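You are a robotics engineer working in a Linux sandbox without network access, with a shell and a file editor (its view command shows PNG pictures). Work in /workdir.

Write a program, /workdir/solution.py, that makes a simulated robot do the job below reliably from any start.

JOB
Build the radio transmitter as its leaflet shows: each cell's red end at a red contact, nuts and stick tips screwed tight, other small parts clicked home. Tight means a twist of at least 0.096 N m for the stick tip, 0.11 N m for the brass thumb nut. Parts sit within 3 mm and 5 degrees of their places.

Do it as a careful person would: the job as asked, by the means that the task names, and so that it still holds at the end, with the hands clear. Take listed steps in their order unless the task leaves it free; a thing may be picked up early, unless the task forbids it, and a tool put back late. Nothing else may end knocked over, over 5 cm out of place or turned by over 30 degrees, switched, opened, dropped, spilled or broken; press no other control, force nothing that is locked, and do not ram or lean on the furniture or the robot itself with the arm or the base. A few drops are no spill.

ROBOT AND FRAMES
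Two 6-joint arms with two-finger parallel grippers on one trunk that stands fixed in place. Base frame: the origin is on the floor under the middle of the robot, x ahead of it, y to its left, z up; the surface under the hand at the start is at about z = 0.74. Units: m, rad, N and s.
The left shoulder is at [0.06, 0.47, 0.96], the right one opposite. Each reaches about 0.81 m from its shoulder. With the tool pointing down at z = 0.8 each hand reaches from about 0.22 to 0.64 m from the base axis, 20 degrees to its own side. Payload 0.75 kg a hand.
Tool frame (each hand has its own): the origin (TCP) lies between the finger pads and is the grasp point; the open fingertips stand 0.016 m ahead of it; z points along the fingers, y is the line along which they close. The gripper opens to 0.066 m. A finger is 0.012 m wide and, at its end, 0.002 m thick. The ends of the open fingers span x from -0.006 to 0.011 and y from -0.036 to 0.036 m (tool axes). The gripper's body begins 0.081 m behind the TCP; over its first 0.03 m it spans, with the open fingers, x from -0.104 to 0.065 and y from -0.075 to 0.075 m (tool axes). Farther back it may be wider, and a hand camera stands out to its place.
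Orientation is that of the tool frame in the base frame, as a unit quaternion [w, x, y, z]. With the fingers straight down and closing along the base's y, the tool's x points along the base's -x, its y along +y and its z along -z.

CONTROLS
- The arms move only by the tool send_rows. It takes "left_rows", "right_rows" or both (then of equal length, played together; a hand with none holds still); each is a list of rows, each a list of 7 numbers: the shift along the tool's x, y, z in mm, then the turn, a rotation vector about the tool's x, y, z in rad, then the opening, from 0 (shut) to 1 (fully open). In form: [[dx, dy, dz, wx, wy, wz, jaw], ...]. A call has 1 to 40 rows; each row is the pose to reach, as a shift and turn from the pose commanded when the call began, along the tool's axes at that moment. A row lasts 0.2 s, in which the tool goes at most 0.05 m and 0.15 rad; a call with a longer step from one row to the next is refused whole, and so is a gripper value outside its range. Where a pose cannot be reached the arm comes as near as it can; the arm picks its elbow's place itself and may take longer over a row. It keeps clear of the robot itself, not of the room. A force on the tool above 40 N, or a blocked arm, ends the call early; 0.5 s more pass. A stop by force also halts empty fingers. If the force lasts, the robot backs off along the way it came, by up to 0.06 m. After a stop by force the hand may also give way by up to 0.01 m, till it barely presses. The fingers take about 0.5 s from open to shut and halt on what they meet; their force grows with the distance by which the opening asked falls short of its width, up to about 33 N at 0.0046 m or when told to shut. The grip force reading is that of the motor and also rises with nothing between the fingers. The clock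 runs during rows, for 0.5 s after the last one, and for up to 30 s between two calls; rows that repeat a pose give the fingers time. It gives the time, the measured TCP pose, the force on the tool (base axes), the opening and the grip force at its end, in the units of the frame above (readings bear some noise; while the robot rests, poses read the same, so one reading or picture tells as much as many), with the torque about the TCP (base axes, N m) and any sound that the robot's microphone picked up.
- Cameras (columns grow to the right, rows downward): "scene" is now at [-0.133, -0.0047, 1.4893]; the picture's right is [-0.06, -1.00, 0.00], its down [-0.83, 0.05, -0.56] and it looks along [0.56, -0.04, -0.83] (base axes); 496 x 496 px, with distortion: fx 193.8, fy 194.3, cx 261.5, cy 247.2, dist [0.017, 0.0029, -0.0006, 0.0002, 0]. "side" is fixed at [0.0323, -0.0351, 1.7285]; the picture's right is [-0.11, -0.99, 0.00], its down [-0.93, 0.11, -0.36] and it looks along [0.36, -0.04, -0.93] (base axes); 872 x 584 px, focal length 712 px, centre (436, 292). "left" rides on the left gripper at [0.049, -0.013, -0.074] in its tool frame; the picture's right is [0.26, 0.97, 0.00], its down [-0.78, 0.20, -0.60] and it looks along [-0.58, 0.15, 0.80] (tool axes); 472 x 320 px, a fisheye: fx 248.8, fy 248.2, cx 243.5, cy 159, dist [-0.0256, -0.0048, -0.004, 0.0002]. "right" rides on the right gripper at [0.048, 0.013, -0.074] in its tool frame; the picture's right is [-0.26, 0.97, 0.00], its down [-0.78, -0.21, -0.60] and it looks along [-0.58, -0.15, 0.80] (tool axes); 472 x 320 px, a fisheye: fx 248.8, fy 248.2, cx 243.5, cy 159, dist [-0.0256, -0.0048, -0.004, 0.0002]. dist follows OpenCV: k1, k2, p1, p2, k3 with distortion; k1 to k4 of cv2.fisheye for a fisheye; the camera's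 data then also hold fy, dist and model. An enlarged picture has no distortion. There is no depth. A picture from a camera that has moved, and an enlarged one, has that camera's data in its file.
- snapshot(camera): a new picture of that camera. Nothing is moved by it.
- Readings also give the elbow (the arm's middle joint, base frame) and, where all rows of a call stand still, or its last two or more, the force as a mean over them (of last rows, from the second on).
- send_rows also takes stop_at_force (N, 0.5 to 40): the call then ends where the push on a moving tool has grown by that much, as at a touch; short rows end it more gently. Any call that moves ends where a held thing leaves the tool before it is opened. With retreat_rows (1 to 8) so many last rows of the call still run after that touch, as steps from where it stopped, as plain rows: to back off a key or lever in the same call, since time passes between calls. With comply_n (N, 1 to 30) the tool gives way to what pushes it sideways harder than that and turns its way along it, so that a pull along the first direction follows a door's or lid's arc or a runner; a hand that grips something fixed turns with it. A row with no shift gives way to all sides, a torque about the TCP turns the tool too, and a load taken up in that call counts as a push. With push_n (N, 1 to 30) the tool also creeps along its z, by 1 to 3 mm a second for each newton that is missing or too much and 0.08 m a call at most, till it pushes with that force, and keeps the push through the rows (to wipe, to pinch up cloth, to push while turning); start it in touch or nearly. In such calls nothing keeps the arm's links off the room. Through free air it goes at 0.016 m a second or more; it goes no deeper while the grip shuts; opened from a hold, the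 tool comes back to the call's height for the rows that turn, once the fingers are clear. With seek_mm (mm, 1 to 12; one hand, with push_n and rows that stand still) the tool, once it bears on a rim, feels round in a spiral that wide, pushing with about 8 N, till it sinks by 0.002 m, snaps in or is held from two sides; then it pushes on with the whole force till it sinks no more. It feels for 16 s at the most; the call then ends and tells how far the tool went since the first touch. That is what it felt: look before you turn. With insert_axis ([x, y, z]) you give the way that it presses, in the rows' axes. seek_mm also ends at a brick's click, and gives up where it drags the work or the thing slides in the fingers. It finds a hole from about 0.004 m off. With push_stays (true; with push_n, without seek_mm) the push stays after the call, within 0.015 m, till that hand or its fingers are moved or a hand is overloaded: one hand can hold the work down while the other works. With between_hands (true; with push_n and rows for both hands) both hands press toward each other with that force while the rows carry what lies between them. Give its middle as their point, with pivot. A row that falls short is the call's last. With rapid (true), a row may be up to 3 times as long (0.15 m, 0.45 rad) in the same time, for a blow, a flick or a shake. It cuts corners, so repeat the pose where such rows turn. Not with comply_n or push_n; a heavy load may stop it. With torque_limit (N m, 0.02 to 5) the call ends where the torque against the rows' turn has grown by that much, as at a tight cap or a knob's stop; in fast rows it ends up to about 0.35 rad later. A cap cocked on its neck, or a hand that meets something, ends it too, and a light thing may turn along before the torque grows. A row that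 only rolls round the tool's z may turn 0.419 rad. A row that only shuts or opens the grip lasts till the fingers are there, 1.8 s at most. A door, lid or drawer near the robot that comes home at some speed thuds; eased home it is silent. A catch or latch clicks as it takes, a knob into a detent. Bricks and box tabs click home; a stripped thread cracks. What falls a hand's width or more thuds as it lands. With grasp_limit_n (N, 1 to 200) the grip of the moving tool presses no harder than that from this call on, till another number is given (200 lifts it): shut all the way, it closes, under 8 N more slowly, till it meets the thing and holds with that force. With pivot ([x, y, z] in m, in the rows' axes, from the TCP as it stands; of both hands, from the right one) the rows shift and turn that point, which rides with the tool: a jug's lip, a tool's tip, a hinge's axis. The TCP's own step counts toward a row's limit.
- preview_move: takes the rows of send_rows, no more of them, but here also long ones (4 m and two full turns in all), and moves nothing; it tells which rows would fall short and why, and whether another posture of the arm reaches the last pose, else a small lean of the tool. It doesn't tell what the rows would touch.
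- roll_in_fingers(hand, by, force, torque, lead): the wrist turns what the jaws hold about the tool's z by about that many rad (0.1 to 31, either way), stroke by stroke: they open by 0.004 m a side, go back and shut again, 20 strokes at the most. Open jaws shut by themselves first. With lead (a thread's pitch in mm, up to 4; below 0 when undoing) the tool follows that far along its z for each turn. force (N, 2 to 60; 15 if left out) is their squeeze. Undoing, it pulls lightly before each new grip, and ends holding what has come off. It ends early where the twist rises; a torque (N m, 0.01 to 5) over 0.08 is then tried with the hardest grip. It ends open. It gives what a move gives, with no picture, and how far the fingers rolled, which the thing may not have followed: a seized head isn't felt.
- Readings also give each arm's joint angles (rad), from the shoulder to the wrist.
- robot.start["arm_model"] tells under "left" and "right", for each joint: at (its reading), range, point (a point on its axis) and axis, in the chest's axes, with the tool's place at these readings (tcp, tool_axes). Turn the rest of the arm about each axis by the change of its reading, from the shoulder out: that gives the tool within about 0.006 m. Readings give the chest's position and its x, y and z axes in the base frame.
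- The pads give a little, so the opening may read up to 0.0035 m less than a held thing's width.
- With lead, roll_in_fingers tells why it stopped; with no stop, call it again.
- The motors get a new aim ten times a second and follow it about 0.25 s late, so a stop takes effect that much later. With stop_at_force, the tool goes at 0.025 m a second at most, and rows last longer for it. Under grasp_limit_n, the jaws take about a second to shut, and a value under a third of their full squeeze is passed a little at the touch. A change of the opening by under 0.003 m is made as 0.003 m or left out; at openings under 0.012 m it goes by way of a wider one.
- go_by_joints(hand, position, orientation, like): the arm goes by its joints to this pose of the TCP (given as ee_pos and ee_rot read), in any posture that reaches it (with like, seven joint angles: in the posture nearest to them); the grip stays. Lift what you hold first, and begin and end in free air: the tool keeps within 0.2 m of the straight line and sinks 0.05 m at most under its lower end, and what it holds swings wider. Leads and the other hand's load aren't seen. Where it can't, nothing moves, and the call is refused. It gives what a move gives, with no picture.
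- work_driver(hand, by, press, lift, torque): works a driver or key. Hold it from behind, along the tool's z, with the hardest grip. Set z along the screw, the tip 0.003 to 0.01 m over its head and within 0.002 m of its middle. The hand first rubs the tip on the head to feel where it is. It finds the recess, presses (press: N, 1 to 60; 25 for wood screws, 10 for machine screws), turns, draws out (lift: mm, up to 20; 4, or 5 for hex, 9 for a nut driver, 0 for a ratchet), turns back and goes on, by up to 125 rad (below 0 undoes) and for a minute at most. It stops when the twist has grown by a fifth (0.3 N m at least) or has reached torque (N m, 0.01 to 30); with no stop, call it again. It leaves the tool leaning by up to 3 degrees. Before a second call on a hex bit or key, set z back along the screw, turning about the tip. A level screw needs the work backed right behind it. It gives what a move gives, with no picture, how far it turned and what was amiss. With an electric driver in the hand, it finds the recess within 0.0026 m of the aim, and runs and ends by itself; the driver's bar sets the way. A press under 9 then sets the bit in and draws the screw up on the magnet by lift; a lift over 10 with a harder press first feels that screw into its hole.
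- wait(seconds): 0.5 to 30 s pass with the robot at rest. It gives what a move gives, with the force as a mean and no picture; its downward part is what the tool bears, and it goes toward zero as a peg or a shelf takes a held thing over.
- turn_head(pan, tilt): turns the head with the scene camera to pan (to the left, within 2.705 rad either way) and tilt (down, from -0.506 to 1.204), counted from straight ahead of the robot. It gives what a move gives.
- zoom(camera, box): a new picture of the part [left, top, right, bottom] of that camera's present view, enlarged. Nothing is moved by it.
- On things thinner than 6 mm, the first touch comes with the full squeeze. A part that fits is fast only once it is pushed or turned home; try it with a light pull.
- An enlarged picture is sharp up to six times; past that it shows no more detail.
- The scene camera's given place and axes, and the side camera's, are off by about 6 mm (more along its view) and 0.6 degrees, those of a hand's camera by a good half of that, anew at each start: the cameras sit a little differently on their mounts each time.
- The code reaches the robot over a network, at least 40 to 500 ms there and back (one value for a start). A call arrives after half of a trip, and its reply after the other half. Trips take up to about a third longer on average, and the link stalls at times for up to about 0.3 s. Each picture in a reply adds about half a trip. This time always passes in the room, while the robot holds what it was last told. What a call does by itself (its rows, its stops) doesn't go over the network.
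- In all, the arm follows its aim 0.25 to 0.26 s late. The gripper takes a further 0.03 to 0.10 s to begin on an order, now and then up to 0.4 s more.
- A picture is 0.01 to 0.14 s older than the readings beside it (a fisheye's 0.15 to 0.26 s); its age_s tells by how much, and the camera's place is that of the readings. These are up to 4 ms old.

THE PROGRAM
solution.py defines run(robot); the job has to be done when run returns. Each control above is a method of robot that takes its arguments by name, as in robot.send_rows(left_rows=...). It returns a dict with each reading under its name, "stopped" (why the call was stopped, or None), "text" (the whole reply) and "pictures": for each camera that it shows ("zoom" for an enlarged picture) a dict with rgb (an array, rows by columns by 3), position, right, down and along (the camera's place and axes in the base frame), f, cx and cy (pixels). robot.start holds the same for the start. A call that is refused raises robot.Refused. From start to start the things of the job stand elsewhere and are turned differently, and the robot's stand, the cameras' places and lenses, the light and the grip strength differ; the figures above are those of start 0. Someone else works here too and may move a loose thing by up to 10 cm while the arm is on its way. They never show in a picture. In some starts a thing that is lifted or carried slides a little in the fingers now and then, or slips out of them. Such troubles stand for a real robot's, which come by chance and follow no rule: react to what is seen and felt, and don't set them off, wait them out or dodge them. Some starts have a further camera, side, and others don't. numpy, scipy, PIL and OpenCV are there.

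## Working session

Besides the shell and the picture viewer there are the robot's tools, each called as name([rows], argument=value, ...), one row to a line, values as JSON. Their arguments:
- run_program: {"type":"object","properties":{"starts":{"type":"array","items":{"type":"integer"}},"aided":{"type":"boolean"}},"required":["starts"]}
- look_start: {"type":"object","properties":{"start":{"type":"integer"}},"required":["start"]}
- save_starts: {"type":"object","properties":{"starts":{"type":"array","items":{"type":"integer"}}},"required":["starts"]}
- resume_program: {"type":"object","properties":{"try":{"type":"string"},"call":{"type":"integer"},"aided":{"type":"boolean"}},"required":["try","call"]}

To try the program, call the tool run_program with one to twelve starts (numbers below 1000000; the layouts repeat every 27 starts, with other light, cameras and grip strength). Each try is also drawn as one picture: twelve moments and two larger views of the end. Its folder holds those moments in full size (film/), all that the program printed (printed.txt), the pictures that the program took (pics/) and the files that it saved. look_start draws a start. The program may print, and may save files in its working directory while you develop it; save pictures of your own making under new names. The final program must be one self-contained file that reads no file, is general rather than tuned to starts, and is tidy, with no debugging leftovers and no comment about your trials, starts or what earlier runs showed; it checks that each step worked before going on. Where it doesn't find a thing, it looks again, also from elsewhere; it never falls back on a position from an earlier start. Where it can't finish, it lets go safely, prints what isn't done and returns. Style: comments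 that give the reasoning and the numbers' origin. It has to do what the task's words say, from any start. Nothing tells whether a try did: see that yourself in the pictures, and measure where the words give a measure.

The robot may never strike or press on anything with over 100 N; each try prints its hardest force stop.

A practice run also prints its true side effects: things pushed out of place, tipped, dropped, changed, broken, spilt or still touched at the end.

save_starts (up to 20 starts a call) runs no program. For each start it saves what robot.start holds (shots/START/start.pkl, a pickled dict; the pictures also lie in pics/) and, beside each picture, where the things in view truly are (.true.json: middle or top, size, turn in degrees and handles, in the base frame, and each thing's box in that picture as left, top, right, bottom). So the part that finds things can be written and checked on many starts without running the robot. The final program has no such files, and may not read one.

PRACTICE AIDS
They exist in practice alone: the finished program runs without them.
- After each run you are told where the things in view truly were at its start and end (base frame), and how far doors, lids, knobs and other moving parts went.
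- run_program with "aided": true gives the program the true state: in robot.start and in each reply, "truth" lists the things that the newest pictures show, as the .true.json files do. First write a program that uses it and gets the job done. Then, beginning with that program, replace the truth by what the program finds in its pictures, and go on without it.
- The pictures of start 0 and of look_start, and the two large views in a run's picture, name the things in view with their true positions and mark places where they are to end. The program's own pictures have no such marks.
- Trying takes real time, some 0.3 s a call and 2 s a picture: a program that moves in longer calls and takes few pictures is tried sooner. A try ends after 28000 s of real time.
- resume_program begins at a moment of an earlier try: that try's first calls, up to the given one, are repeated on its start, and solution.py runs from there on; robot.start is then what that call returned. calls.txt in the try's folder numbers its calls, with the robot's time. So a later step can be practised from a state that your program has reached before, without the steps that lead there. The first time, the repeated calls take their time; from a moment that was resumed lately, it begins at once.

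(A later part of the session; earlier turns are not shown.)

```bash
cd /workdir && cat src/50_planning.py src/60_bench.py
```

```text
# ----------------------------------------------------------------------------------------------
# Planning: every way to hold a part has a price at every place, infinite where the hand can't be.
# A price of 1 is about the risk of setting a part down and taking it up once more.
# ----------------------------------------------------------------------------------------------

MAX_REACH = 590.0       # of the wrist from the shoulder; the arm is straight, and wild, at 606


def skin(pieces, spacing, low=-np.inf, high=np.inf):
    """Points about spacing apart on the sides of some pieces, between two heights."""
    points = []
    for piece in pieces:
        for share in np.linspace(0, 1, int(np.ptp([piece.low[0, 2], piece.high[0, 2]]) / spacing) + 2):
            section = piece.low + share * (piece.high - piece.low)
            for a, b in zip(section, np.roll(section, -1, 0)):
                points.append(np.linspace(a, b, int(np.linalg.norm(b - a) / spacing) + 1, endpoint=False))
    points = np.vstack(points)
    return points[(points[:, 2] >= low) & (points[:, 2] <= high)]


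# The gripper's rail, motor housing, camera and wrist in the tool frame, as seen and as described.
BODY = skin([block(0, 0, 50, 150, -111, -81, 'black'), block(-64, 0, 80, 70, -140, -81, 'black'),
             block(45, 0, 40, 56, -111, -62, 'black'), block(0, 0, 90, 90, -245, -140, 'black')], 17)


@functools.cache
def hand_shape(opening):
    """Points on the hand in three groups, each with its margins: (sideways, above, price if it is less)."""
    fingers = finger_pieces(opening)
    return ((BODY, ((8, 4, np.inf), (16, 9, 0.3))),
            (skin(fingers, 8, high=-8), ((2, 2, np.inf), (4, 3, 0.4), (8, 5, 0.2))),
            (skin(fingers, 3, low=-8), ((1, 0.4, np.inf), (2, 1.5, 0.4), (4, 2.5, 0.25), (8, 0.4, 0.1))))


class Terrain:
    """The height of some things [(mesh, pose)] over every square mm of the table."""

    SKY = View(np.zeros((1120, 680, 3), np.uint8), 1e5, 340, 560, pose(1e5 * EZ, np.diag([1.0, -1, -1])))

    def __init__(self, things):
        nearness = Drawing(self.SKY, things).nearness.astype(float)
        self.widened = {0: np.where(nearness > 0, 1e5 - 1 / np.maximum(nearness, 1e-9), TABLE).astype(np.float32)}

    @staticmethod
    def cells(points):
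        return (np.clip((560.5 - points[..., 1]).astype(np.int32), 0, 1119),
                np.clip((340.5 + points[..., 0]).astype(np.int32), 0, 679))

    def under(self, points, margin=0):
        """The greatest height within margin mm of each point; the least for a margin below 0."""
        if margin not in self.widened:
            disc = cv2.getStructuringElement(cv2.MORPH_ELLIPSE, (2 * abs(margin) + 1,) * 2)
            self.widened[margin] = (cv2.dilate if margin > 0 else cv2.erode)(self.widened[0], disc)
        return self.widened[margin][self.cells(points)]

    def crowding(self, tools, shape):
        """The price of each tool pose for how near it brings a shape (as of hand_shape) to anything."""
        price = np.zeros(len(tools))
        for points, margins in shape:
            alive = np.flatnonzero(np.isfinite(price))
            for some in np.array_split(alive, len(alive) // 1000 + 1):
                T = tools[some].astype(np.float32)
                world = points.astype(np.float32) @ T[:, :3, :3].transpose(0, 2, 1) + T[:, None, :3, 3]
                for sideways, above, fine in margins:
                    price[some] += np.where((world[..., 2] - self.under(world, sideways)).min(1) < above, fine, 0)
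        return price


def terrain_of(things):
    return remembered_terrain(tuple((mesh, T.tobytes()) for mesh, T in things))


@functools.lru_cache(6)
def remembered_terrain(things):
    return Terrain([(mesh, np.frombuffer(T).reshape(4, 4)) for mesh, T in things])


def awkwardness(hand, tools):
    """The price of each tool pose for the arm: stretched, folded, or with the wrist near a limit or straight."""
    own = inv(hand.model.base) @ tools
    q, wrist = inverse(own) - hand.model.x[:6], wrist_of(own)
    reach = np.linalg.norm(wrist, axis=-1)
    able = ((reach < MAX_REACH) & (np.hypot(wrist[..., 0], wrist[..., 1]) > 210) & (np.abs(q[..., 3]) < 2)
            & (q[..., 4] > 0.3) & (q[..., 4] < 2.1) & (np.abs(q[..., 5]) < 2.85) & clear_of_trunk(q))
    return np.where(able, ramp(reach, 550, MAX_REACH) ** 2 + 0.6 * ramp(q[..., 4], 0.65, 0.3)
                    + 0.3 * ramp(np.abs(q[..., 5]), 2.4, 2.85), np.inf)


def twins(kind, round_count):
    """The turns about its own z that leave a part looking the same."""
    count = kind.symmetry or round_count
    return pose(R=about_z(np.arange(count) * 2 * np.pi / count))


@dataclass
class Grips:
    """Poses G of the tool in a part's frame, each with the width between the pads and a price."""
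    G: np.ndarray
    width: np.ndarray
    price: np.ndarray


@functools.cache
def grips_of(kind):
    """Each pinch from every side, both ways round, deep or with the very tips, if the hand clears the part itself."""
    found = []
    slants = np.arange(-60, 61, 5) if kind.symmetry == 1 else np.arange(0, 181, 7.5)
    for (point, axis, width, price), slant, way, (depth, shallow) in itertools.product(
            kind.pinches, slants * DEG, (1, -1), ((11, 0), (13.3, 0.25))):
        along = rot(slant * axis) @ -EZ
        R = np.c_[np.cross(way * axis, along), way * axis, along]
        G = pose(point - R @ (PAD[0], 0, depth), R)
        points = apply(G, np.vstack([points for points, _ in hand_shape(width + 3)]))
        if not kind.mesh.contains(points).any():
            found.append((G, width, price + shallow))
    return Grips(*map(np.array, zip(*found)))


def holding_prices(hands, terrain, poses, grips):
    """The price for each hand of each grip on the part at each of the poses: an array hands x poses x grips.

    The hand comes straight down with the jaws 2.5 mm wider on each side, so the pads must be about upright.
    """
    upright = -poses[:, 2, :3] @ grips.G[:, :3, 2].T
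    askew = np.abs(poses[:, 2, :3] @ grips.G[:, :3, 1].T)
    rows, columns = np.nonzero((upright > np.cos(56 * DEG)) & (askew < np.sin(50 * DEG)))
    tools = poses[rows] @ grips.G[columns]
    arm = np.array([awkwardness(hand, tools) if hand else np.zeros(len(tools)) for hand in hands])
    price = grips.price[columns] + 4 * askew[rows, columns] ** 2 + (np.arccos(upright[rows, columns].clip(0, 1)) / (55 * DEG)) ** 3
    for width in np.unique(grips.width):
        some = np.flatnonzero(np.isfinite(arm).any(0) & (grips.width[columns] == width))
        price[some] += terrain.crowding(tools[some], hand_shape(round(width + 5)))
    prices = np.full((len(hands), *upright.shape), np.inf, np.float32)
    prices[:, rows, columns] = arm + price
    return prices


def free_spots(terrain, kind, near):
    """Places spread over the bare board that have room for the part, and a price for the lack of more."""
    spots = np.array([(x, y, 0.0) for x in range(-180, 80, 5) for y in range(-270, 280, 5)] + [(*near[:2], 0)])
    room = cv2.distanceTransform((terrain.widened[0] < 0.5).astype(np.uint8), cv2.DIST_L2, 5)[terrain.cells(spots)]
    inset = np.minimum(spots[:, 0] - BOARD_X[0], BOARD_Y[1] - np.abs(spots[:, 1]))
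    room = np.minimum(room - 0.9 * kind.radius, 2 * (inset - min(0.6 * kind.radius + 10, 60)))
    # Near the front and the middle both hands reach, from all sides.
    price = 0.6 * ramp(room, 40, 0) + 0.001 * np.hypot(spots[:, 0] + 150, spots[:, 1] - 20)
    chosen = []
    for k in np.argsort(price):
        if room[k] > 0 and len(chosen) < 12 and all(np.hypot(*(spots[k] - spots[j])[:2]) > 55 for j in chosen):
            chosen.append(k)
    return spots[chosen], price[chosen]


class Plan:
    """The cheapest way for a part to a seat, from any grip: at once, or by way of rests on the board."""

    def __init__(self, hands, terrain, kind, seat, near):
        self.hands, self.terrain, self.kind, self.near, self.grips = hands, terrain, kind, near, grips_of(kind)
        self.poses = seat @ twins(kind, 36)
        self.seats, self.rested = len(self.poses), False
        # Seating is the delicate step, so what is awkward there counts double.
        self.weight, self.remaining = np.full(self.seats, 2.0), np.zeros(self.seats)
        self.onward = 2 * holding_prices(hands, terrain, self.poses, self.grips).min(1)
        self.least = self.onward.min()

    def add_rests(self):
        """Take in the ways to set the part down on the board, and find what remains to be paid from each."""
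        kind, self.rested = self.kind, True
        spots, tightness = free_spots(self.terrain, kind, self.near)
        # A part that is let go a little aslant falls upright, which saves the wrist that much of a turn.
        aslant = [(0, kind.rights), (0, -kind.rights)] if kind.rights else []
        if kind.symmetry == 2:
            aslant += [(b, a) for a, b in aslant]
        turns = Rotation.from_euler('xy', kind.rests + aslant, degrees=True).as_matrix()
        rests = pose([-turn @ kind.middle * (1, 1, 0) - EZ * (kind.corners @ turn[2]).min() for turn in turns], turns)
        yaws = pose(R=about_z(np.arange(0, 360, 30) * DEG))
        poses = pose(spots)[:, None, None, None] @ yaws[:, None] @ rests[:, None, None] @ twins(kind, 2)
        shape, poses = poses.shape[:4], poses.reshape(-1, 4, 4)
        prices = holding_prices(self.hands, self.terrain, poses, self.grips)
        for _ in range(3):
            onward = (prices + self.onward[:, None]).min((0, 2)).reshape(shape).min(3)
            # A part turns a little as it is let go, so a rest is the better for good neighbours.
            onward = np.mean([np.clip(np.roll(onward, k, 2), onward, onward + 2) for k in (-1, 0, 0, 1)], axis=0)
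            if not kind.symmetry:
                standing = np.abs(turns[:, 2, 2]) > 0.999
                onward[:, standing] = onward[:, standing].min(2, keepdims=True)
            onward[:, len(kind.rests):] = onward[:, :1] + 0.15
            remaining = np.repeat(1 + onward + tightness[:, None, None], shape[3])
            self.onward = np.minimum(self.onward, (prices + remaining[:, None]).min(1, initial=np.inf))
        self.poses, self.remaining = np.vstack([self.poses, poses]), np.r_[self.remaining, remaining]
        self.weight = np.r_[self.weight, np.ones(len(poses))]

    def best_grip(self, T, rng):
        """For the part at T: the price of the whole way, the hand, the tool's pose and the grip's width."""
        if not self.kind.symmetry:
            T = nearest_twin(T, pose(R=swing(EZ, T[:3, 2]) @ about_z(np.arctan2(T[1, 2], T[0, 2]))), 0)
        poses = T @ twins(self.kind, 36)
        taking = holding_prices(self.hands, self.terrain, poses, self.grips)
        # A little chance among grips that are about as good keeps a failure from repeating itself.
        taking += 0.25 * rng.random((len(self.hands), 1, len(self.grips.G)))
        if not self.rested and (taking + self.onward[:, None]).min() > taking.min() + self.least + 1.2:
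            self.add_rests()
        total = taking + self.onward[:, None]
        side, twin, grip = np.unravel_index(total.argmin(), total.shape)
        return total.min(), self.hands[side], poses[twin] @ self.grips.G[grip], self.grips.width[grip]

    def best_release(self, hand, G, width):
        """For the part as it is held: the price of the rest of the way, its next pose, and whether that is the seat."""
        held = Grips(G[None], np.array([width]), np.zeros(1))
        total = self.weight * holding_prices([hand], self.terrain, self.poses, held)[0, :, 0] + self.remaining
        if not self.rested and total.min() > self.least + 2:
            self.add_rests()
            return self.best_release(hand, G, width)
        return total.min(), self.poses[total.argmin()], total.argmin() < self.seats


def best_case_place(hands):
    """Where the case lets the hands reach all its seats best; it may move by 5 cm and 30 degrees, less a margin."""
    places = [np.eye(4)] + [pose(about_z(a * DEG) @ (40 * EX), about_z(b * DEG))
                            for a in range(135, 226, 15) for b in (0, -10, 10, -20, 20)]
    prices = np.array([0] + [5 + 3 * abs(T[1, 0]) for T in places[1:]])
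    things = [(BOARD, np.eye(4)), (CASE, np.eye(4))]
    for kind in LEAFLET:
        for seat in kind.seats:
            poses, grips = seat @ twins(kind, 24), grips_of(kind)
            price = holding_prices([None], Terrain(things), poses, grips)[0]
            rows, columns = np.nonzero(price < 2.5)
            tools = np.array(places)[:, None] @ poses[rows] @ grips.G[columns]
            seating = 2 * np.min([awkwardness(hand, tools) + price[rows, columns] for hand in hands], axis=(0, 2))
            prices = prices + np.minimum(seating, 15) ** 2 / 2
            things.append((kind.mesh, seat))
    trace('case prices', np.sort(prices)[:3], prices[0])
    return places[prices.argmin()]
# ----------------------------------------------------------------------------------------------
# The bench: what is known to be where, how it is looked at, and how the arms get about over it.
# ----------------------------------------------------------------------------------------------

BOARD_TOP = 748.0       # the table's height, as given, and the board's thickness
# Over the table's ends, in front of the shoulders, the arms hide nothing from the head camera.
PARKED = {side: inverse(pose((275, -s * 30, 50), np.diag([-1.0, 1, -1]))) for side, s in (('left', 1), ('right', -1))}
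SIGHT = unit([0, -0.3, 1])      # a hand camera looks at things in its picture's upper half, clear of the fingers
IDENTITY = np.eye(4)


@dataclass(eq=False)
class Part:
    kind: Kind
    T: np.ndarray

    @property
    def middle(self):
        return apply(self.T, self.kind.middle)


@dataclass
class Shot:
    """A view with its colour maps and a drawing of the known things in it."""
    view: View
    backdrop: Drawing

    def __post_init__(self):
        self.maps = colour_maps(self.view, self.backdrop)

    def evidence(self, kind, near):
        return Evidence(self.view, self.maps, self.backdrop, Looks(kind), near)


class Bench:
    def __init__(self, robot):
        self.robot, self.rng = robot, np.random.default_rng(0)
        self.hands = [Hand(robot, side) for side in SHOULDERS]
        self.case, self.fitted, self.loose = IDENTITY, [], []       # fitted parts have poses in the case's frame
        self.head = IDENTITY                                        # from the head camera's told pose to its true one

    # ---- what is known ----

    def assembly(self):
        return Mesh(CASE.pieces + [piece.moved(part.T) for part in self.fitted for piece in part.kind.pieces])

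    def things(self, without=None):
        return ([(BOARD, IDENTITY), (CASE, self.case)] + [(part.kind.mesh, self.case @ part.T) for part in self.fitted]
                + [(part.kind.mesh, part.T) for part in self.loose if part is not without])

    def terrain(self, without=None):
        return terrain_of(self.things(without) + [(SURROUNDINGS, IDENTITY)])

    def ground(self):
        """What a loose part can rest on."""
        return terrain_of(self.things()[:2 + len(self.fitted)])

    # ---- getting about ----

    def travel(self, hand, goal, load=None):
        """Straight up as far as is needed, across by the joints, and straight down. load: a held part's corners."""
        terrain = self.terrain()
        points = np.vstack([points[::2] for points, _ in hand_shape(round(hand.width))] + ([] if load is None else [load]))
        for level in (0, 70, 100, 130, 170, 210, 260):
            ends = [self.raised(hand, T, level) for T in (hand.T, goal)]
            first, last = (hand.model.joints(T) for T in ends)
            path = np.linspace(first, last, int(np.abs(last - first).max() / 0.04) + 2)
            # The arm trails its aim and cuts corners by about a centimetre.
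            crowded = terrain.crowding(np.array([hand.model.tool(q) for q in path]), [(points, [(16, 14, 1)])]).any()
            if not crowded and clear_of_trunk(path).all():
                break
        if ends[0][2, 3] > hand.T[2, 3] + 1:
            hand.move(ends[0], 0.6)
        if hand.astray:
            hand.jump(hand.aim)
        hand.follow([last])
        if ends[1][2, 3] > goal[2, 3] + 1:
            hand.move(goal, 0.6)
        trace('travel', hand.side, level, gap(goal, hand.T)[:3])

    @staticmethod
    def raised(hand, T, level):
        """T lifted to a level, and drawn towards the shoulder if it would be out of reach there."""
        if level <= T[2, 3]:
            return T
        T = shifted(T, (level - T[2, 3]) * EZ)
        wrist = wrist_of(T) - hand.model.base[:3, 3]
        return shifted(T, -unit(wrist * (1, 1, 0)) * 1.1 * max(np.linalg.norm(wrist) - MAX_REACH - 5, 0))

    def park(self, but=None):
        for hand in self.hands:
            if hand is not but and np.abs(hand.aim - PARKED[hand.side]).max() > 0.001:
                self.travel(hand, hand.model.tool(PARKED[hand.side]))
                hand.jump(PARKED[hand.side])
                hand.set_jaws(JAW_OPEN)

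    def go_to_view(self, hand, terrain, point, size, before=(), nearest=170, least_slant=28, margin=22):
        """Bring the camera to where it sees a thing of this radius well, from another side than the views before."""
        n, rng = 2500, self.rng
        slant = rng.uniform(0, 50 * DEG, n)
        towards = about_z(rng.uniform(0, 2 * np.pi, n)) @ about_y(slant)
        eyes = point + rng.uniform(nearest, nearest + 70, n)[:, None] * towards[..., 2]
        tools = pose(eyes, towards @ about_z(rng.uniform(0, 2 * np.pi, n)) @ swing(SIGHT, -EZ)) @ inv(hand.model.mount)
        # From straight above the hand would shade the thing, and its top would glare.
        price = awkwardness(hand, tools) + 2 * ramp(slant, least_slant * DEG, (least_slant - 25) * DEG)
        price += np.linalg.norm(eyes - point, axis=1) / 200
        for view in before:
            price += 1.5 * ramp(towards[..., 2] @ unit(view.T[:3, 3] - point), np.cos(60 * DEG), 1)
            price += 0.2 * (tools[:, :3, :3] @ hand.model.mount[:3, 0]) @ view.T[:3, 0] / len(before)
        some = np.flatnonzero(np.isfinite(price))
        for offset in size * np.array([EX, -EX, EY, -EY]) / 2:
            line = point + offset + np.arange(size, 140, 3)[:, None] * towards[some, None, :, 2]
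            price[some] += 0.8 * (terrain.under(line) > line[..., 2]).any(1)
        points = np.vstack([points[::4] for points, _ in hand_shape(round(JAW_OPEN))])
        price[some] += terrain.crowding(tools[some], [(points, [(margin, margin, np.inf)])])
        if not np.isfinite(price.min()):
            raise Trouble(f'the {hand.side} camera cannot get a view')
        self.park(but=hand)
        self.travel(hand, tools[price.argmin()])
        hand.rest(2)

    def shot(self, hand, point, span, without=None):
        view = hand.look(point, span)
        return Shot(view, Drawing(view, self.things(without) + [(fingers(hand.width), hand.T)]))

    # ---- the head camera ----

    def zoom_on(self, lens, xs, ys):
        """An enlarged picture of a patch of the bench; lens is any picture taken from the head's present place."""
        pixels = view_of(lens, self.head @ camera_pose(lens)).project(list(itertools.product(xs, ys, (0, 60))))
        size = np.array(lens['rgb'].shape[1::-1])
        half = np.clip(np.ptp(pixels, axis=0).max() / 2, size[0] / 12, size.min() / 2)
        middle = np.clip((pixels.min(0) + pixels.max(0)) / 2, half, size - half)
        picture = self.robot.zoom(camera='scene', box=[float(v) for v in (*(middle - half), *(middle + half))])['pictures']['zoom']
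        return view_of(picture, self.head @ camera_pose(picture))

    def panorama(self):
        tiles = [self.zoom_on(self.lens, (-260, 180), (y - 135, y + 135)) for y in (-230, 0, 230)]
        return mosaic(tiles, np.array([-60.0, 0, 0]), (1100, 560))

    def find_board(self):
        """Sets the bench frame from the dark case on the grey board, and places the head camera by their edges."""
        for hand in self.hands:
            hand.jump(PARKED[hand.side])
        mesh = Mesh(BOARD.pieces + CASE.pieces)
        for pan, tilt in ((0, 0.95), (0, 0.8), (0.3, 0.95), (-0.3, 0.95)):
            self.robot.turn_head(pan=pan, tilt=tilt)
            self.lens = self.robot.snapshot(camera='scene')['pictures']['scene']
            self.head = pose((0, 0, -BOARD_TOP))
            view = self.zoom_on(self.lens, (100, 850), (-550, 550))
            self.head = inv(match_from_above(view, mesh)) @ self.head
            view = self.panorama()
            told = inv(self.head) @ view.T
            for doubt in (spread([12, 12, 8], 1.5), spread(2, 0.3)):
                fit = align([view], mesh, IDENTITY, doubt)
                view.T = inv(fit.T) @ view.T
            trace('board', fit.match, fit.count)
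            if fit.match > 0.45:
                self.head = view.T @ inv(told)
                # The board is level and at a known height, whatever the head's told pose makes of it.
                origin = apply(inv(self.head), np.zeros(3))
                origin += (origin - told[:3, 3]) * (BOARD_TOP - origin[2]) / (origin[2] - told[2, 3])
                return pose(origin, about_z(-np.arctan2(self.head[1, 0], self.head[0, 0])))
        raise Trouble('the board and the case are not to be seen')

    # ---- calibration ----

    def calibrate(self, hand, frame):
        """Measure the arm on the case from many sides; till then it may be 2 cm from where it reads."""
        hand.model = Calibration(hand.side, inv(frame) @ pose(SHOULDERS[hand.side]))
        mesh, views, middle = Mesh(BOARD.pieces + CASE.pieces), [], np.array([0, 0, 15.0])
        for attempt in range(20):
            known = len(hand.model.sightings)
            # Every third view takes in the holders too, which steadies the arm's figures far from the case.
            aside = np.array([-100, 110 if hand.side == 'left' else -110, 0]) * (known % 3 == 2)
            self.go_to_view(hand, self.terrain(), middle + aside, 60, views, 195, 15, 50 if known < 2 else 30)
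            view = hand.look(middle + 0.6 * aside, 330 if aside.any() else 240)
            doubt = hand.model.camera_doubt(hand.q)
            for shape, cov, seek in ((CASE, doubt, True), (mesh, spread(3, 1), False)):
                others = [(part.kind.mesh, part.T) for part in self.loose] + [(BOARD, IDENTITY)] * seek
                backdrop = Drawing(view, others + [(fingers(hand.width), view.T @ inv(hand.model.mount))])
                fit = place_camera(view, shape, cov, backdrop, seek)
                view.T = fit.T
            trace('calib', hand.side, fit.match, fit.count, gap(hand.T @ hand.model.mount, fit.T)[:3])
            if fit.match > 0.55:
                hand.model.learn(hand.q, fit.T, fit.cov)
                views.append(view)
            if len(views) == 10:
                return
        raise Trouble(f'the {hand.side} camera does not make out the case')

    # ---- finding loose parts ----

    def missing(self, kind):
        return len(kind.seats) - sum(part.kind is kind for part in self.fitted)

    def overview(self):
        """With the arms aside, find the case and all loose parts anew in the head camera."""
        self.park()
        view, mesh = self.panorama(), self.assembly()
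        backdrop = Drawing(view, [(BOARD, IDENTITY)])
        fit = align([view], mesh, self.case, spread([3, 3, 0.3], [0.1, 0.1, 2]), [backdrop])
        if fit.match < 0.45:
            found = align([view], mesh, match_from_above(view, mesh, 40), spread([8, 8, 0.3], [0.1, 0.1, 4]), [backdrop])
            fit = max(fit, found, key=lambda f: f.match)
        trace('overview case', fit.match, gap(self.case, fit.T))
        if np.abs(apply(fit.T, CASE.points) - apply(self.case, CASE.points)).max() > 3 and fit.match > 0.45:
            self.case = fit.T
        self.take_stock(view)
        self.overhead = view

    def take_stock(self, view, kinds=(COVER, CELL, RADIO, DISPLAY, STICK, AERIAL, KNOB, NUT, TIP), extra=()):
        """Bring the list of loose parts up to date from one view; large parts first, as they hide small ones."""
        ground, before = self.ground(), self.loose
        self.loose = [part for part in before if part.kind not in kinds]
        shot = Shot(view, Drawing(view, self.things() + list(extra)))
        for kind in kinds:
            def weigh(part):
                return colour_merit(kind, [shot.evidence(kind, part.middle)], ground, part.middle[None], part.T[None, :3, :3])[0]

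            wanted, old = self.missing(kind), [part for part in before if part.kind is kind]
            found = [(weigh(part) + 0.15, part) for part in old]
            if sum(merit > 0.6 for merit, _ in found) < wanted:
                for spot in colour_spots(view, shot.maps, shot.backdrop, ground, kind)[:wanted + 3]:
                    T, merit = colour_poses(kind, [shot.evidence(kind, spot)], ground, spot, 1)[0]
                    found.append((merit, Part(kind, T)))
            trace('stock', kind.name, [(round(float(m), 2), p.middle.round().tolist()) for m, p in found])
            kept = []
            for merit, part in sorted(found, key=lambda f: -f[0]):
                # A part that is merely hidden scores nothing either way, and stays on the list.
                if merit > 0.1 and len(kept) < wanted and all(np.linalg.norm(part.middle - p.middle) > kind.radius for p in kept):
                    kept.append(part)
            self.loose += kept
            shot.backdrop = Drawing(view, [(kind.mesh, part.T) for part in kept], shot.backdrop)

    def measure(self, part, hand):
        """The part's exact pose, from several sides with a hand camera."""
        kind, ground, terrain, shots = part.kind, self.ground(), self.terrain(part), []
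        for count in range(1, 5):
            self.go_to_view(hand, terrain, part.middle, min(kind.radius, 30), [s.view for s in shots], 165 + 0.4 * kind.radius)
            shots.append(self.shot(hand, part.middle, 2 * kind.radius + 55, part))
            if count < 3:
                continue
            overhead = Shot(self.overhead, Drawing(self.overhead, self.things(part)))
            trace.keep('measure', kind=kind.name, shots=shots + [overhead], T=part.T, things=self.things(part), side=hand.side)
            return


@functools.cache
def fingers_at(opening):
    return Mesh(finger_pieces(opening))


def fingers(opening):
    return fingers_at(round(opening * 2) / 2)


def match_from_above(view, mesh, turn=12):
    """The rough pose of a large thing lying on the level z = 0, by its light and dark, within turn degrees."""
    def from_above(image, middle, half, yaw=0.0):
        steps = [np.arange(-h, h + 1, 4.0) for h in half]
        points = np.stack([*np.meshgrid(*steps, indexing='ij'), np.zeros((len(steps[0]), len(steps[1])))], -1)
        return tone(sample(image, view.project(apply(pose(middle, about_z(yaw)), points))))

    middle, half = view.on_level(view.centre, 0), 4 * np.ceil(np.abs(mesh.points[:, :2]).max(0) / 4 + 4)
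    template = from_above(cv2.GaussianBlur(Drawing(view, [(mesh, pose(middle))]).rgb, (0, 0), 1.5), middle, half)
    found = []
    for yaw in np.arange(-turn, turn + 1, 2) * DEG:
        scores = cv2.matchTemplate(from_above(cv2.GaussianBlur(view.smooth, (0, 0), 1.5), middle, half + 200, yaw),
                                   template, cv2.TM_CCOEFF_NORMED)
        offset = 4.0 * np.array(np.unravel_index(scores.argmax(), scores.shape)) - 200
        found.append((scores.max(), pose(middle, about_z(yaw)) @ pose((*offset, 0))))
    trace('from above', max(f[0] for f in found))
    return max(found, key=lambda f: f[0])[1]
```

```bash
cd /workdir && cat dev/core2.py dev/exp.py dev/t_stock.py solution.py
```

```text
import sys,glob,pickle,time,os; sys.path.insert(0,'/workdir/dev'); sys.path.insert(0,'/workdir')
import numpy as np
np.set_printoptions(precision=2,suppress=True,linewidth=200)
class Trace:
    def __init__(s): s.out=[]; s.quiet=(); s.file=sys.stdout; s.calls=lambda:0
    def __call__(s,*a):
        if a[0] in s.quiet: return
        print('%4d'%s.calls(),*[('%.2f'%x if isinstance(x,(float,np.floating)) else x) for x in a],file=s.file,flush=True)
    def keep(s,tag,**k):
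        def conv(x):
            if isinstance(x,View): return dict(view=vdump(x))
            if isinstance(x,Shot): return dict(view=vdump(x.view))
            if isinstance(x,Kind): return dict(kind=x.name)
            if isinstance(x,Mesh):
                for n,m in named().items():
                    if m is x: return dict(mesh=n)
                return dict(pieces=[p.__dict__ for p in x.pieces])
            if isinstance(x,(list,tuple)): return [conv(y) for y in x]
            return x
        s.out.append(dict(tag=tag,call=s.calls(),**{a:conv(b) for a,b in k.items()}))
trace=Trace()
for _f in sorted(glob.glob('/workdir/src/*.py')): exec(compile(open(_f).read(),_f,'exec'))
_s=open('/workdir/dev/core.py').read(); exec(_s[_s.index('def load(run)'):])
from mont import mont
KINDS={k.name:k for k in LEAFLET}
TRUTH={'lithium cell':CELL,'stick unit':STICK,'radio module':RADIO,'display module':DISPLAY,'transmitter cover':COVER,'brass thumb nut':NUT,'trim knob':KNOB,'stick tip':TIP,'transmitter aerial':AERIAL}
def named(): return dict(board=BOARD,case=CASE,**{k.name:k.mesh for k in LEAFLET})
def unconv(x):
    if isinstance(x,dict) and len(x)==1:
        (k,v),=x.items()
        if k=='view': return vload(v)
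        if k=='kind': return KINDS[v]
        if k=='mesh': return named()[v]
        if k=='pieces': return Mesh([Piece(p['low'],p['high'],*p['colours'],p['is_round']) for p in v])
    if isinstance(x,list): return [unconv(y) for y in x]
    return x
def kept(run,*tags):
    d=glob.glob(f'/workdir/runs/{run}*/log.pkl'); assert len(d)==1,d
    return [{k:unconv(v) for k,v in o.items()} for o in pickle.load(open(d[0],'rb'))['out'] if not tags or o['tag'] in tags]
def origin_of(start): return np.array([485,-20,748.])+[*{3:(100,0),21:(50,-50),24:(50,-50),26:(0,-50)}.get(start%27,(0,0)),0]
def this_start(): return int(os.getcwd().split('start')[-1].split('_')[0])
def dump_state(B):
    d={k:v for k,v in B.__dict__.items() if k not in('robot','hands','fitted','loose','overhead')}
    d['hands']=[{**{a:b for a,b in h.__dict__.items() if a not in('robot','reply')},'model':dict(h.model.__dict__)} for h in B.hands]
    for n in('fitted','loose'): d[n]=[{**p.__dict__,'kind':p.kind.name} for p in getattr(B,n)]
    if hasattr(B,'overhead'): d['overhead']=vdump(B.overhead)
    return pickle.dumps(d)
def load_state(cls,robot,blob):
    d=pickle.loads(blob); B=cls.__new__(cls); B.__dict__.update(d); B.robot=robot; B.hands=[]
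    for e in d['hands']:
        h=Hand.__new__(Hand); h.__dict__.update(e); h.robot=robot; h.model=Calibration.__new__(Calibration); h.model.__dict__.update(e['model']); B.hands.append(h)
    for n in('fitted','loose'): setattr(B,n,[Part(**{**p,'kind':KINDS[p['kind']]}) for p in d[n]])
    if 'overhead' in d: B.overhead=vload(d['overhead'])
    return B
def dev(cls,resume=None):
    """resume=(run,call)"""
    def deco(f):
        def run(robot):
            R=Spy(robot); c0=resume[1] if resume else 0; trace.calls=lambda:c0+len(R.log); states={}
            B=load_state(cls,R,pickle.load(open(glob.glob(f'/workdir/runs/{resume[0]}*/states.pkl')[0],'rb'))[c0]) if resume else cls(R)
            trace.file=open('trace.txt','w')
            def mark(txt=''): states[trace.calls()]=dump_state(B); trace('== state',txt)
            trace.mark=mark; t0=time.time()
            import cProfile,pstats; pr=cProfile.Profile(); pr.enable()
            try: f(B)
            finally:
                pr.disable(); pstats.Stats(pr,stream=open('prof.txt','w')).sort_stats('cumtime').print_stats(45)
                pickle.dump(states,open('states.pkl','wb')); pickle.dump(dict(out=trace.out,log=R.log),open('log.pkl','wb')); print('calls',trace.calls(),'real %.0f s'%(time.time()-t0))
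        return run
    return deco
from core import *
import os
class Lab:
    def __init__(s,robot,state=None):
        s.robot=robot=Spy(robot); s.rng=np.random.default_rng(3); s.out=[]
        s.CASE=Mesh(case_pieces(CASE_P))
        s.park={'left':pose([-150,440,260],tool_R(0)),'right':pose([-150,-430,260],tool_R(0))}
        if state:
            S=pickle.load(open(f'/workdir/runs/{state}/state.pkl','rb')); s.bench=S['bench']; s.H={}; s.mem=S['mem']
            for side,d in S['H'].items():
                h=Hand.__new__(Hand); h.__dict__.update(d); h.robot=robot; m=Calibration.__new__(Calibration); m.__dict__.update(d['model']); h.model=m; s.H[side]=h; h.__dict__.setdefault('way',np.zeros(6)); h.__dict__.setdefault('loaded',False)
            s.calls0=S['calls']
        else:
            s.bench=true_bench(robot.start); s.H={k:Hand(robot,k,s.bench) for k in ('left','right')}; s.mem={}; s.calls0=0
    def save(s):
        n=s.calls0+len(s.robot.log)
        pickle.dump(dict(bench=s.bench,mem=s.mem,calls=n,H={k:{**{a:b for a,b in h.__dict__.items() if a not in('robot','reply')},'model':h.model.__dict__} for k,h in s.H.items()}),open('state.pkl','wb'))
        pickle.dump(dict(out=s.out,log=s.robot.log,H={k:h.model.__dict__ for k,h in s.H.items()}),open('log.pkl','wb')); print('calls',n)
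    def keep(s,tag,h,v,**k):
        s.out.append(dict(tag=tag,side=h.side,v=vdump(v),q=h.q.copy(),tool=h.T,width=h.width,**k))
    def locate(s,h,span=230,at=(0,0,15)):
        v=h.look(np.array(at,float),span); F=Mesh(finger_pieces(h.width))
        fit=place_camera(v,s.CASE,h.model.camera_doubt(h.q),Drawing(v,[(BOARD,np.eye(4)),(F,h.T)]))
        err=gap(v.T,fit.T); v.T=fit.T
        fit=place_camera(v,s.CASE,spread(3,1),Drawing(v,[(BOARD,np.eye(4)),(F,v.T@inv(h.model.mount))]),seek=False); v.T=fit.T
        if fit.match>0.55: h.model.learn(h.q,fit.T,fit.cov)
        s.keep('case',h,v,match=fit.match,err=err); return v
    def goto(s,h,target,dist,zmin=65,tilts=(-55,30),lean=0.3):
        for i in range(3000):
            P=view_pose(h,np.array(target,float),dist+i*0.03,s.rng.uniform(-180,180),s.rng.uniform(*tilts),s.rng.uniform(-15,15),lean)
            if okpose(h,P,zmin): break
        else: return False
        h.jump(P); h.rest(2); return True
    def calibrate(s,n=7,sides=('left','right')):
        for k in s.H: s.H[k].jump(s.park[k])
        s.mem['truth']=s.truth()
        for k in sides:
            h=s.H[k]
            for i in range(n): s.goto(h,(0,0,15),s.rng.uniform(190,240),100); s.locate(h)
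            h.jump(s.park[k])
    def truth(s):
        T=s.robot.snapshot(camera='side')['truth']
        return [(t['name'],np.array(t['centre'])*1000-s.bench[:3,3],t['yaw'],t['tilt']) for t in T if t['name'] not in('grey project board','folded club t-shirt','dusting brush','flux jar')]
def between(A,B,s): return nudged(A,gap(A,B)*s)
def glide(h,T,pace=1.0,lag=None,hold=0,**o):
    """straight line from the pose aimed at now to T"""
    lag0=h.q-h.aim if lag is None else lag
    A=h.model.tool(h.aim+lag0); g=gap(A,T)
    n=int(max(np.linalg.norm(g[:3])/40,np.linalg.norm(g[3:])/0.12)/pace)+1
    aims=[h.model.joints(between(A,T,k/n))-lag0 for k in range(1,n+1)]
    return h.play(aims+[aims[-1]]*hold,**o)
def reach(h,T,tol=1.0,ztol=2.5,n=6,verbose=False):
    for i in range(n):
        e=gap(h.T,T)
        if verbose: print('  reach',e[:3],e[3:]/DEG)
        if np.hypot(*e[:2])<tol and abs(e[2])<ztol: break
        d=h.model.joints(T)-h.q
        h.play(h.steps_to(h.aim+d)+[h.aim+d])
    return gap(h.T,T)
def brief(r): return {k:v for k,v in r.items() if k not in('pictures','truth','text') and not k.startswith(('left_','right_','chest','head'))}
def tail(r): return ' | '.join(l for l in r['text'].split('\n') if not l.startswith(('left_','right_','chest','head','time_s','truth')))[:600]
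def st(h,tag,r=None):
    T=h.T; print('%-10s p'%tag,T[:3,3],'F',h.force,'M',h.torque,'w %.1f'%h.width,'gf',h.reply[h.side+'_finger_force'],'lag',np.round((h.q-h.aim)*1000).astype(int), tail(r) if r else '')
HEIGHT=dict(cell=65,stick=57,radio=43,display=19,nut=13,knob=15,tip=20,aerial=92,cover=50)
MESH={n:mesh_of(n) for n in PARTS}
def backdrop(v,h,extra=()): return Drawing(v,[(BOARD,np.eye(4)),(Mesh(finger_pieces(h.width)),h.T)]+list(extra))
def grasp(point,closing,approach,pad=(3.5,0,9)):
    z=unit(approach); y=unit(closing); R=np.c_[np.cross(y,z),y,z]; return pose(np.array(point,float)-R@np.array(pad,float),R)
def reach_of(h,T): return np.linalg.norm(apply(inv(h.model.base)@T,[0,0,-HAND]))
def survey(L,h,name,cands,n=2,cov=None,zmin=100):
    c=apply(cands[0],[0,0,HEIGHT[name]/2]); V=[];K=[]
    for i in range(n):
        assert L.goto(h,c,190 if name=='cover' else 180,zmin,tilts=(-55,10)); v=h.look(c,210 if name=='cover' else HEIGHT[name]+50); V.append(v); K.append(backdrop(v,h)); L.keep(name,h,v)
    fits=[align(V,MESH[name],T,spread(2.5,3) if cov is None else cov,K) for T in cands]; f=max(fits,key=lambda f:f.match)
    print('survey',name,[round(float(g.match),2) for g in fits],f.T[:3,3],f.T[:3,2]); return f.T
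def inhand(L,h,name,held,cov=None,extra=()):
    c=apply(h.T@held,[0,0,HEIGHT[name]/2]); v=h.look(c,200 if name=='cover' else HEIGHT[name]+35); T=h.T
    f=align([v],MESH[name],T@held,spread([1.2,0.4,1.2],[1,3,1],T[:3,:3]) if cov is None else cov,[backdrop(v,h,extra)])
    new=inv(T)@f.T; g=gap(held,new); print('inhand %.2f n%d'%(f.match,f.count),g[:3],g[3:]/DEG,'sd',np.sqrt(np.diag(f.cov))[:3]); L.keep('inhand',h,v,T=f.T,name=name); return new
def snap(L,h,tag,c,span=90): L.keep(tag,h,h.look(np.array(c,float),span))
def pick(L,h,name,Tp,G,opening,up=70,**o):
    P=Tp@G; print('pick reach %.0f'%reach_of(h,P),h.model.joints(P))
    h.jump(shifted(P,[0,0,up])); h.set_jaws(opening); glide(h,shifted(P,[0,0,20]),hold=1); reach(h,shifted(P,[0,0,15]),1.0,4)
    glide(h,shifted(P,[0,0,2]),0.3,hold=1); e=reach(h,P,1.2,1.5,3); print('at grasp',e[:3])
    r=h.set_jaws(0,3,**o); st(h,'closed',r); held=inv(h.T)@Tp
    glide(h,shifted(P,[0,0,up]),0.6,hold=1); return held
def tail(r): return ' | '.join(l for l in r['text'].split('\n') if not l.startswith(('left_','right_','chest','head','time_s','truth','right joints','left joints','stops so')))[:600]
def sp(h,held,seat,tag,r=None):
    g=gap(seat,h.T@held); print('%-8s'%tag,g[:3],g[3:]/DEG,'F',h.force,'M',h.torque,'w %.1f'%h.width,tail(r) if r else '')
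def hover(L,h,held,seat,dz,up=60):
    P=seat@inv(held); print('place reach %.0f'%reach_of(h,P),h.model.joints(P))
    h.jump(shifted(P,[0,0,up])); glide(h,shifted(P,[0,0,dz+6]),0.6,hold=1); reach(h,shifted(P,[0,0,dz]),0.8,2.5,8); sp(h,held,seat,'hover')
def down(h,held): return [float(v) for v in -forward(h.aim)[2,:3]]
def away(L,h,opening,up=70):
    r=h.set_jaws(opening,3); st(h,'opened',r); glide(h,shifted(h.T,[0,0,up]),0.6,lag=h.droop(h.q),hold=1)
def tool_dir(lean_to,tilt): # approach direction when the wrist leans toward this azimuth
    return -np.array([np.sin(tilt*DEG)*np.cos(lean_to*DEG),np.sin(tilt*DEG)*np.sin(lean_to*DEG),np.cos(tilt*DEG)])
STIFF=np.array([65,270,230,45,130,9.])
def lean(h,F,at,M=(0,0,0)):
    """aim offset that makes the tool exert force F (bench axes) at the point"""
    T=h.T; w=np.r_[np.array(F,float)/1000,np.cross(np.array(at)-T[:3,3],F)/1000+M]
    return jacobian(h.q).T@w/STIFF
def lag_down(h): return np.array([0,0.010,0.004,0,0.003,0])
def press(h,held,seat,F,dz=None,rows=3):
    z=(h.T@held)[2,3]-seat[2,3] if dz is None else dz
    goal=h.model.joints(shifted(seat,[0,0,z])@inv(held))-h.lag0+lean(h,[0,0,-F],h.T[:3,3]+h.T[:3,:3]@[3.5,0,9])
    return h.play([h.aim+(goal-h.aim)*min(1,(k+1)/(rows-1)) for k in range(rows)])
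def unload(h): return h.play([h.aim+(h.q-h.droop(h.q)-h.aim)*s for s in (0.5,1,1)])
def case_at(L,h,span=200,extra=()):
    v=h.look(np.array([0,0,15.]),span); f=align([v],L.CASE,np.eye(4),spread([3,3,.4],[.1,.1,2]),[backdrop(v,h,extra)]); print('case %.2f'%f.match,gap(np.eye(4),f.T)*[1,1,1,57,57,57]); return f.T
def best_G(h,Tp,seat,point,closing,approach,pad=(3.5,0,9),flip=None):
    Gs=[grasp(point,s*np.array(closing,float),approach,pad) for s in (1,-1)]
    if flip is not None: return Gs[flip]
    return min(Gs,key=lambda G:max(abs(h.model.joints(T@G)[5]) for T in (Tp,seat)))

def descend(h,P,top,bottom,step=3.0,log=None):
    h.move(shifted(P,[0,0,top]),0.6)
    for z in np.linspace(top,bottom,int(np.ceil((top-bottom)/step))+1)[1:]:
        h.move(shifted(P,[0,0,z]))
        if log is not None: log.append(gap(shifted(P,[0,0,z]),h.T)[:3])
def pick(L,h,name,Tp,G,opening,up=70,**o):
    P=Tp@G; print('pick reach %.0f'%reach_of(h,P),h.model.joints(P))
    h.jump(shifted(P,[0,0,up])); h.set_jaws(opening); log=[]; descend(h,P,22,0,5.5,log); print('at grasp',np.array(log).round(1).tolist())
    r=h.set_jaws(0,3,**o); held=inv(h.T)@Tp; print('w %.1f'%h.width,tail(r))
    h.move(shifted(P,[0,0,up]),0.6); return held
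def hover(L,h,held,seat,dz,up=60):
    P=seat@inv(held); print('place reach %.0f'%reach_of(h,P),h.model.joints(P))
    h.jump(shifted(P,[0,0,up])); log=[]; descend(h,P,dz+10,dz,2.5,log); print('hover',np.array(log).round(1).tolist())
def press(h,held,seat,F,dz=None,ahead=0.5):
    z=(h.T@held)[2,3]-seat[2,3]-ahead if dz is None else dz
    return h.move(shifted(seat,[0,0,z])@inv(held),load=np.array([0,0,-F]),hold=2)
def away(L,h,opening,up=70):
    h.relax(); r=h.set_jaws(opening,3); print('opened',tail(r)); h.move(shifted(h.T,[0,0,up]),0.6)
def insert(L,h,name,held,seat,dz,forces,opening,pull=True,up=80):
    hover(L,h,held,seat,dz,up)
    for z in np.arange(dz-2.5,-2,-2.5):
        r=h.move(shifted(seat,[0,0,z])@inv(held)); sp(h,held,seat,'z%d'%z,r)
        if gap(seat,h.T@held)[2]>z+2: break
    for n in forces:
        r=press(h,held,seat,n); sp(h,held,seat,'push%d'%n,r)
    h.relax(); held=inhand(L,h,name,held); sp(h,held,seat,'unload')
    if pull:
        for z in (2,4):
            r=h.move(shifted(seat,[0,0,z])@inv(held)); sp(h,held,seat,'pull%d'%z,r)
        snap(L,h,'pulled',seat[:3,3]+[0,0,10]); h.move(seat@inv(held)); r=press(h,held,seat,forces[-1]); sp(h,held,seat,'push',r)
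    away(L,h,opening); snap(L,h,'after',seat[:3,3]+[0,0,10])
Ly=lambda y:about_z(y*DEG)@about_y(np.pi/2)
def lab(state):
    def deco(f):
        def run(robot):
            L=Lab(robot,state)
            try: f(L)
            finally: L.save()
        return run
    return deco

def err(h,P,point): return apply(h.T,point)-apply(P,point)
def settle(h,P,point,dz,tol=0.6,n=10,log=None):
    """come down till point is dz above its place at P and within tol sideways"""
    h.move(shifted(P,[0,0,dz+7]),0.5)
    for i in range(n+6):
        e=err(h,P,point)
        if log is not None: log.append(e.round(1).tolist())
        if e[2]<dz+1 and (np.hypot(*e[:2])<tol or i>=n): break
        h.inch(P,point,float(np.clip(e[2]-dz,0,2.5)) if e[2]>dz+1 else 0)
def pick(L,h,name,Tp,G,opening,up=70,point=PAD,**o):
    P=Tp@G; print('pick reach %.0f'%reach_of(h,P),h.model.joints(P))
    h.jump(shifted(P,[0,0,up])); h.set_jaws(opening); log=[]; settle(h,P,point,0,1.0,5,log); print('at grasp',len(log),log[-1])
    r=h.set_jaws(0,3,**o); held=inv(h.T)@Tp; print('w %.1f'%h.width,tail(r))
    h.move(shifted(P,[0,0,up]),0.6); return held
def hover(L,h,held,seat,dz,up=60):
    P=seat@inv(held); print('place reach %.0f'%reach_of(h,P),h.model.joints(P))
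    h.jump(shifted(P,[0,0,up])); log=[]; settle(h,P,held[:3,3],dz,0.5,10,log); print('hover',len(log),log[-1])
def sinkin(h,held,seat,steps,d=1.5):
    for i in range(steps):
        r=h.inch(seat@inv(held),held[:3,3],d); sp(h,held,seat,'sink',r)

def put(L,h,held,T,opening,up=60,dz=0.5):
    P=T@inv(held); print('put reach %.0f'%reach_of(h,P),h.model.joints(P))
    h.jump(shifted(P,[0,0,up])); settle(h,P,held[:3,3],dz,3,0); r=h.set_jaws(opening,3); print('opened',tail(r)); h.move(shifted(h.T,[0,0,up]),0.6)
def push(h,held,seat,forces):
    for n in forces:
        r=press(h,held,seat,n); sp(h,held,seat,'push%d'%n,r)
        if 'heard' in r['text']: break
def only(L,*names): print([(t[0],t[1].round(0).tolist(),t[2],t[3]) for t in L.truth() if any(n in t[0] for n in names)])
exec(open('/workdir/dev/core2.py').read())
trace.quiet=('stock',) if len(sys.argv)>3 else ()
ims=[]
for run in sys.argv[2:]:
    o=kept(run,'overview')[0]; B=Bench.__new__(Bench); B.case=IDENTITY; B.fitted=[]; B.loose=[]; t0=time.time(); B.take_stock(o['view']); txt=''
    truth=kept(run,'measure')[0]['truth']+o['truth']
    for p in B.loose:
        c=[(np.linalg.norm(np.array(t['centre'])*1000-o['o']-p.middle),t['tilt']) for t in o['truth'] if TRUTH.get(t['name']) is p.kind]
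        if c:
            d,tl=min(c); my=np.arccos(p.T[2,2])/DEG
            if d>3 or (abs(my-tl)>15 and p.kind is not CELL): txt+=' %s d%.0f t%d/%d;'%(p.kind.name,d,my,tl)
    print(run,len(B.loose),'%.0fs'%(time.time()-t0),txt)
    ims.append(overlay(o['view'],B.things()[2:],scale=1)[30:530,60:1060])
if len(ims)%2: ims.append(ims[0]*0)
cv2.imwrite(sys.argv[1],cv2.resize(np.vstack([np.hstack(ims[i:i+2]) for i in range(0,len(ims),2)]),None,fx=0.85,fy=0.85,interpolation=cv2.INTER_AREA))
exec(open('/workdir/dev/core2.py').read())
@dev(Bench)
def run(B):
    rng=np.random.default_rng(0); out=[]
    for h in B.hands: h.jump(PARKED[h.side])
    for h in B.hands:
        n=0
        while n<450:
            s=1 if h.side=='left' else -1
            P=pose((rng.uniform(200,420),s*rng.uniform(-100,420),rng.uniform(745,900)),about_z(rng.uniform(-3.2,3.2))@about_y(rng.uniform(0,55)*DEG)@about_z(rng.uniform(-3.2,3.2))@np.diag([-1.,1,-1]))
            if not np.isfinite(awkwardness(h,P[None])[0]): continue
            W=apply(P,BODY)
            if not 60<np.where(W[:,2]<960,W[:,0],999).min()<230: continue
            M=inv(pose(SHOULDERS[h.side])@forward(h.aim))@P
            r=B.robot.preview_move(**{h.side+'_rows':[[*map(float,M[:3,3]),*map(float,rotvec(M[:3,:3])),1.0]]}); n+=1
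            out.append((h.side,P,r['text']))
    pickle.dump(out,open('probe.pkl','wb'))
    import collections,re
    for k,v in collections.Counter(re.sub(r'[-0-9.]+','#',o[2])[:250] for o in out).most_common(6): print(v,k)
```

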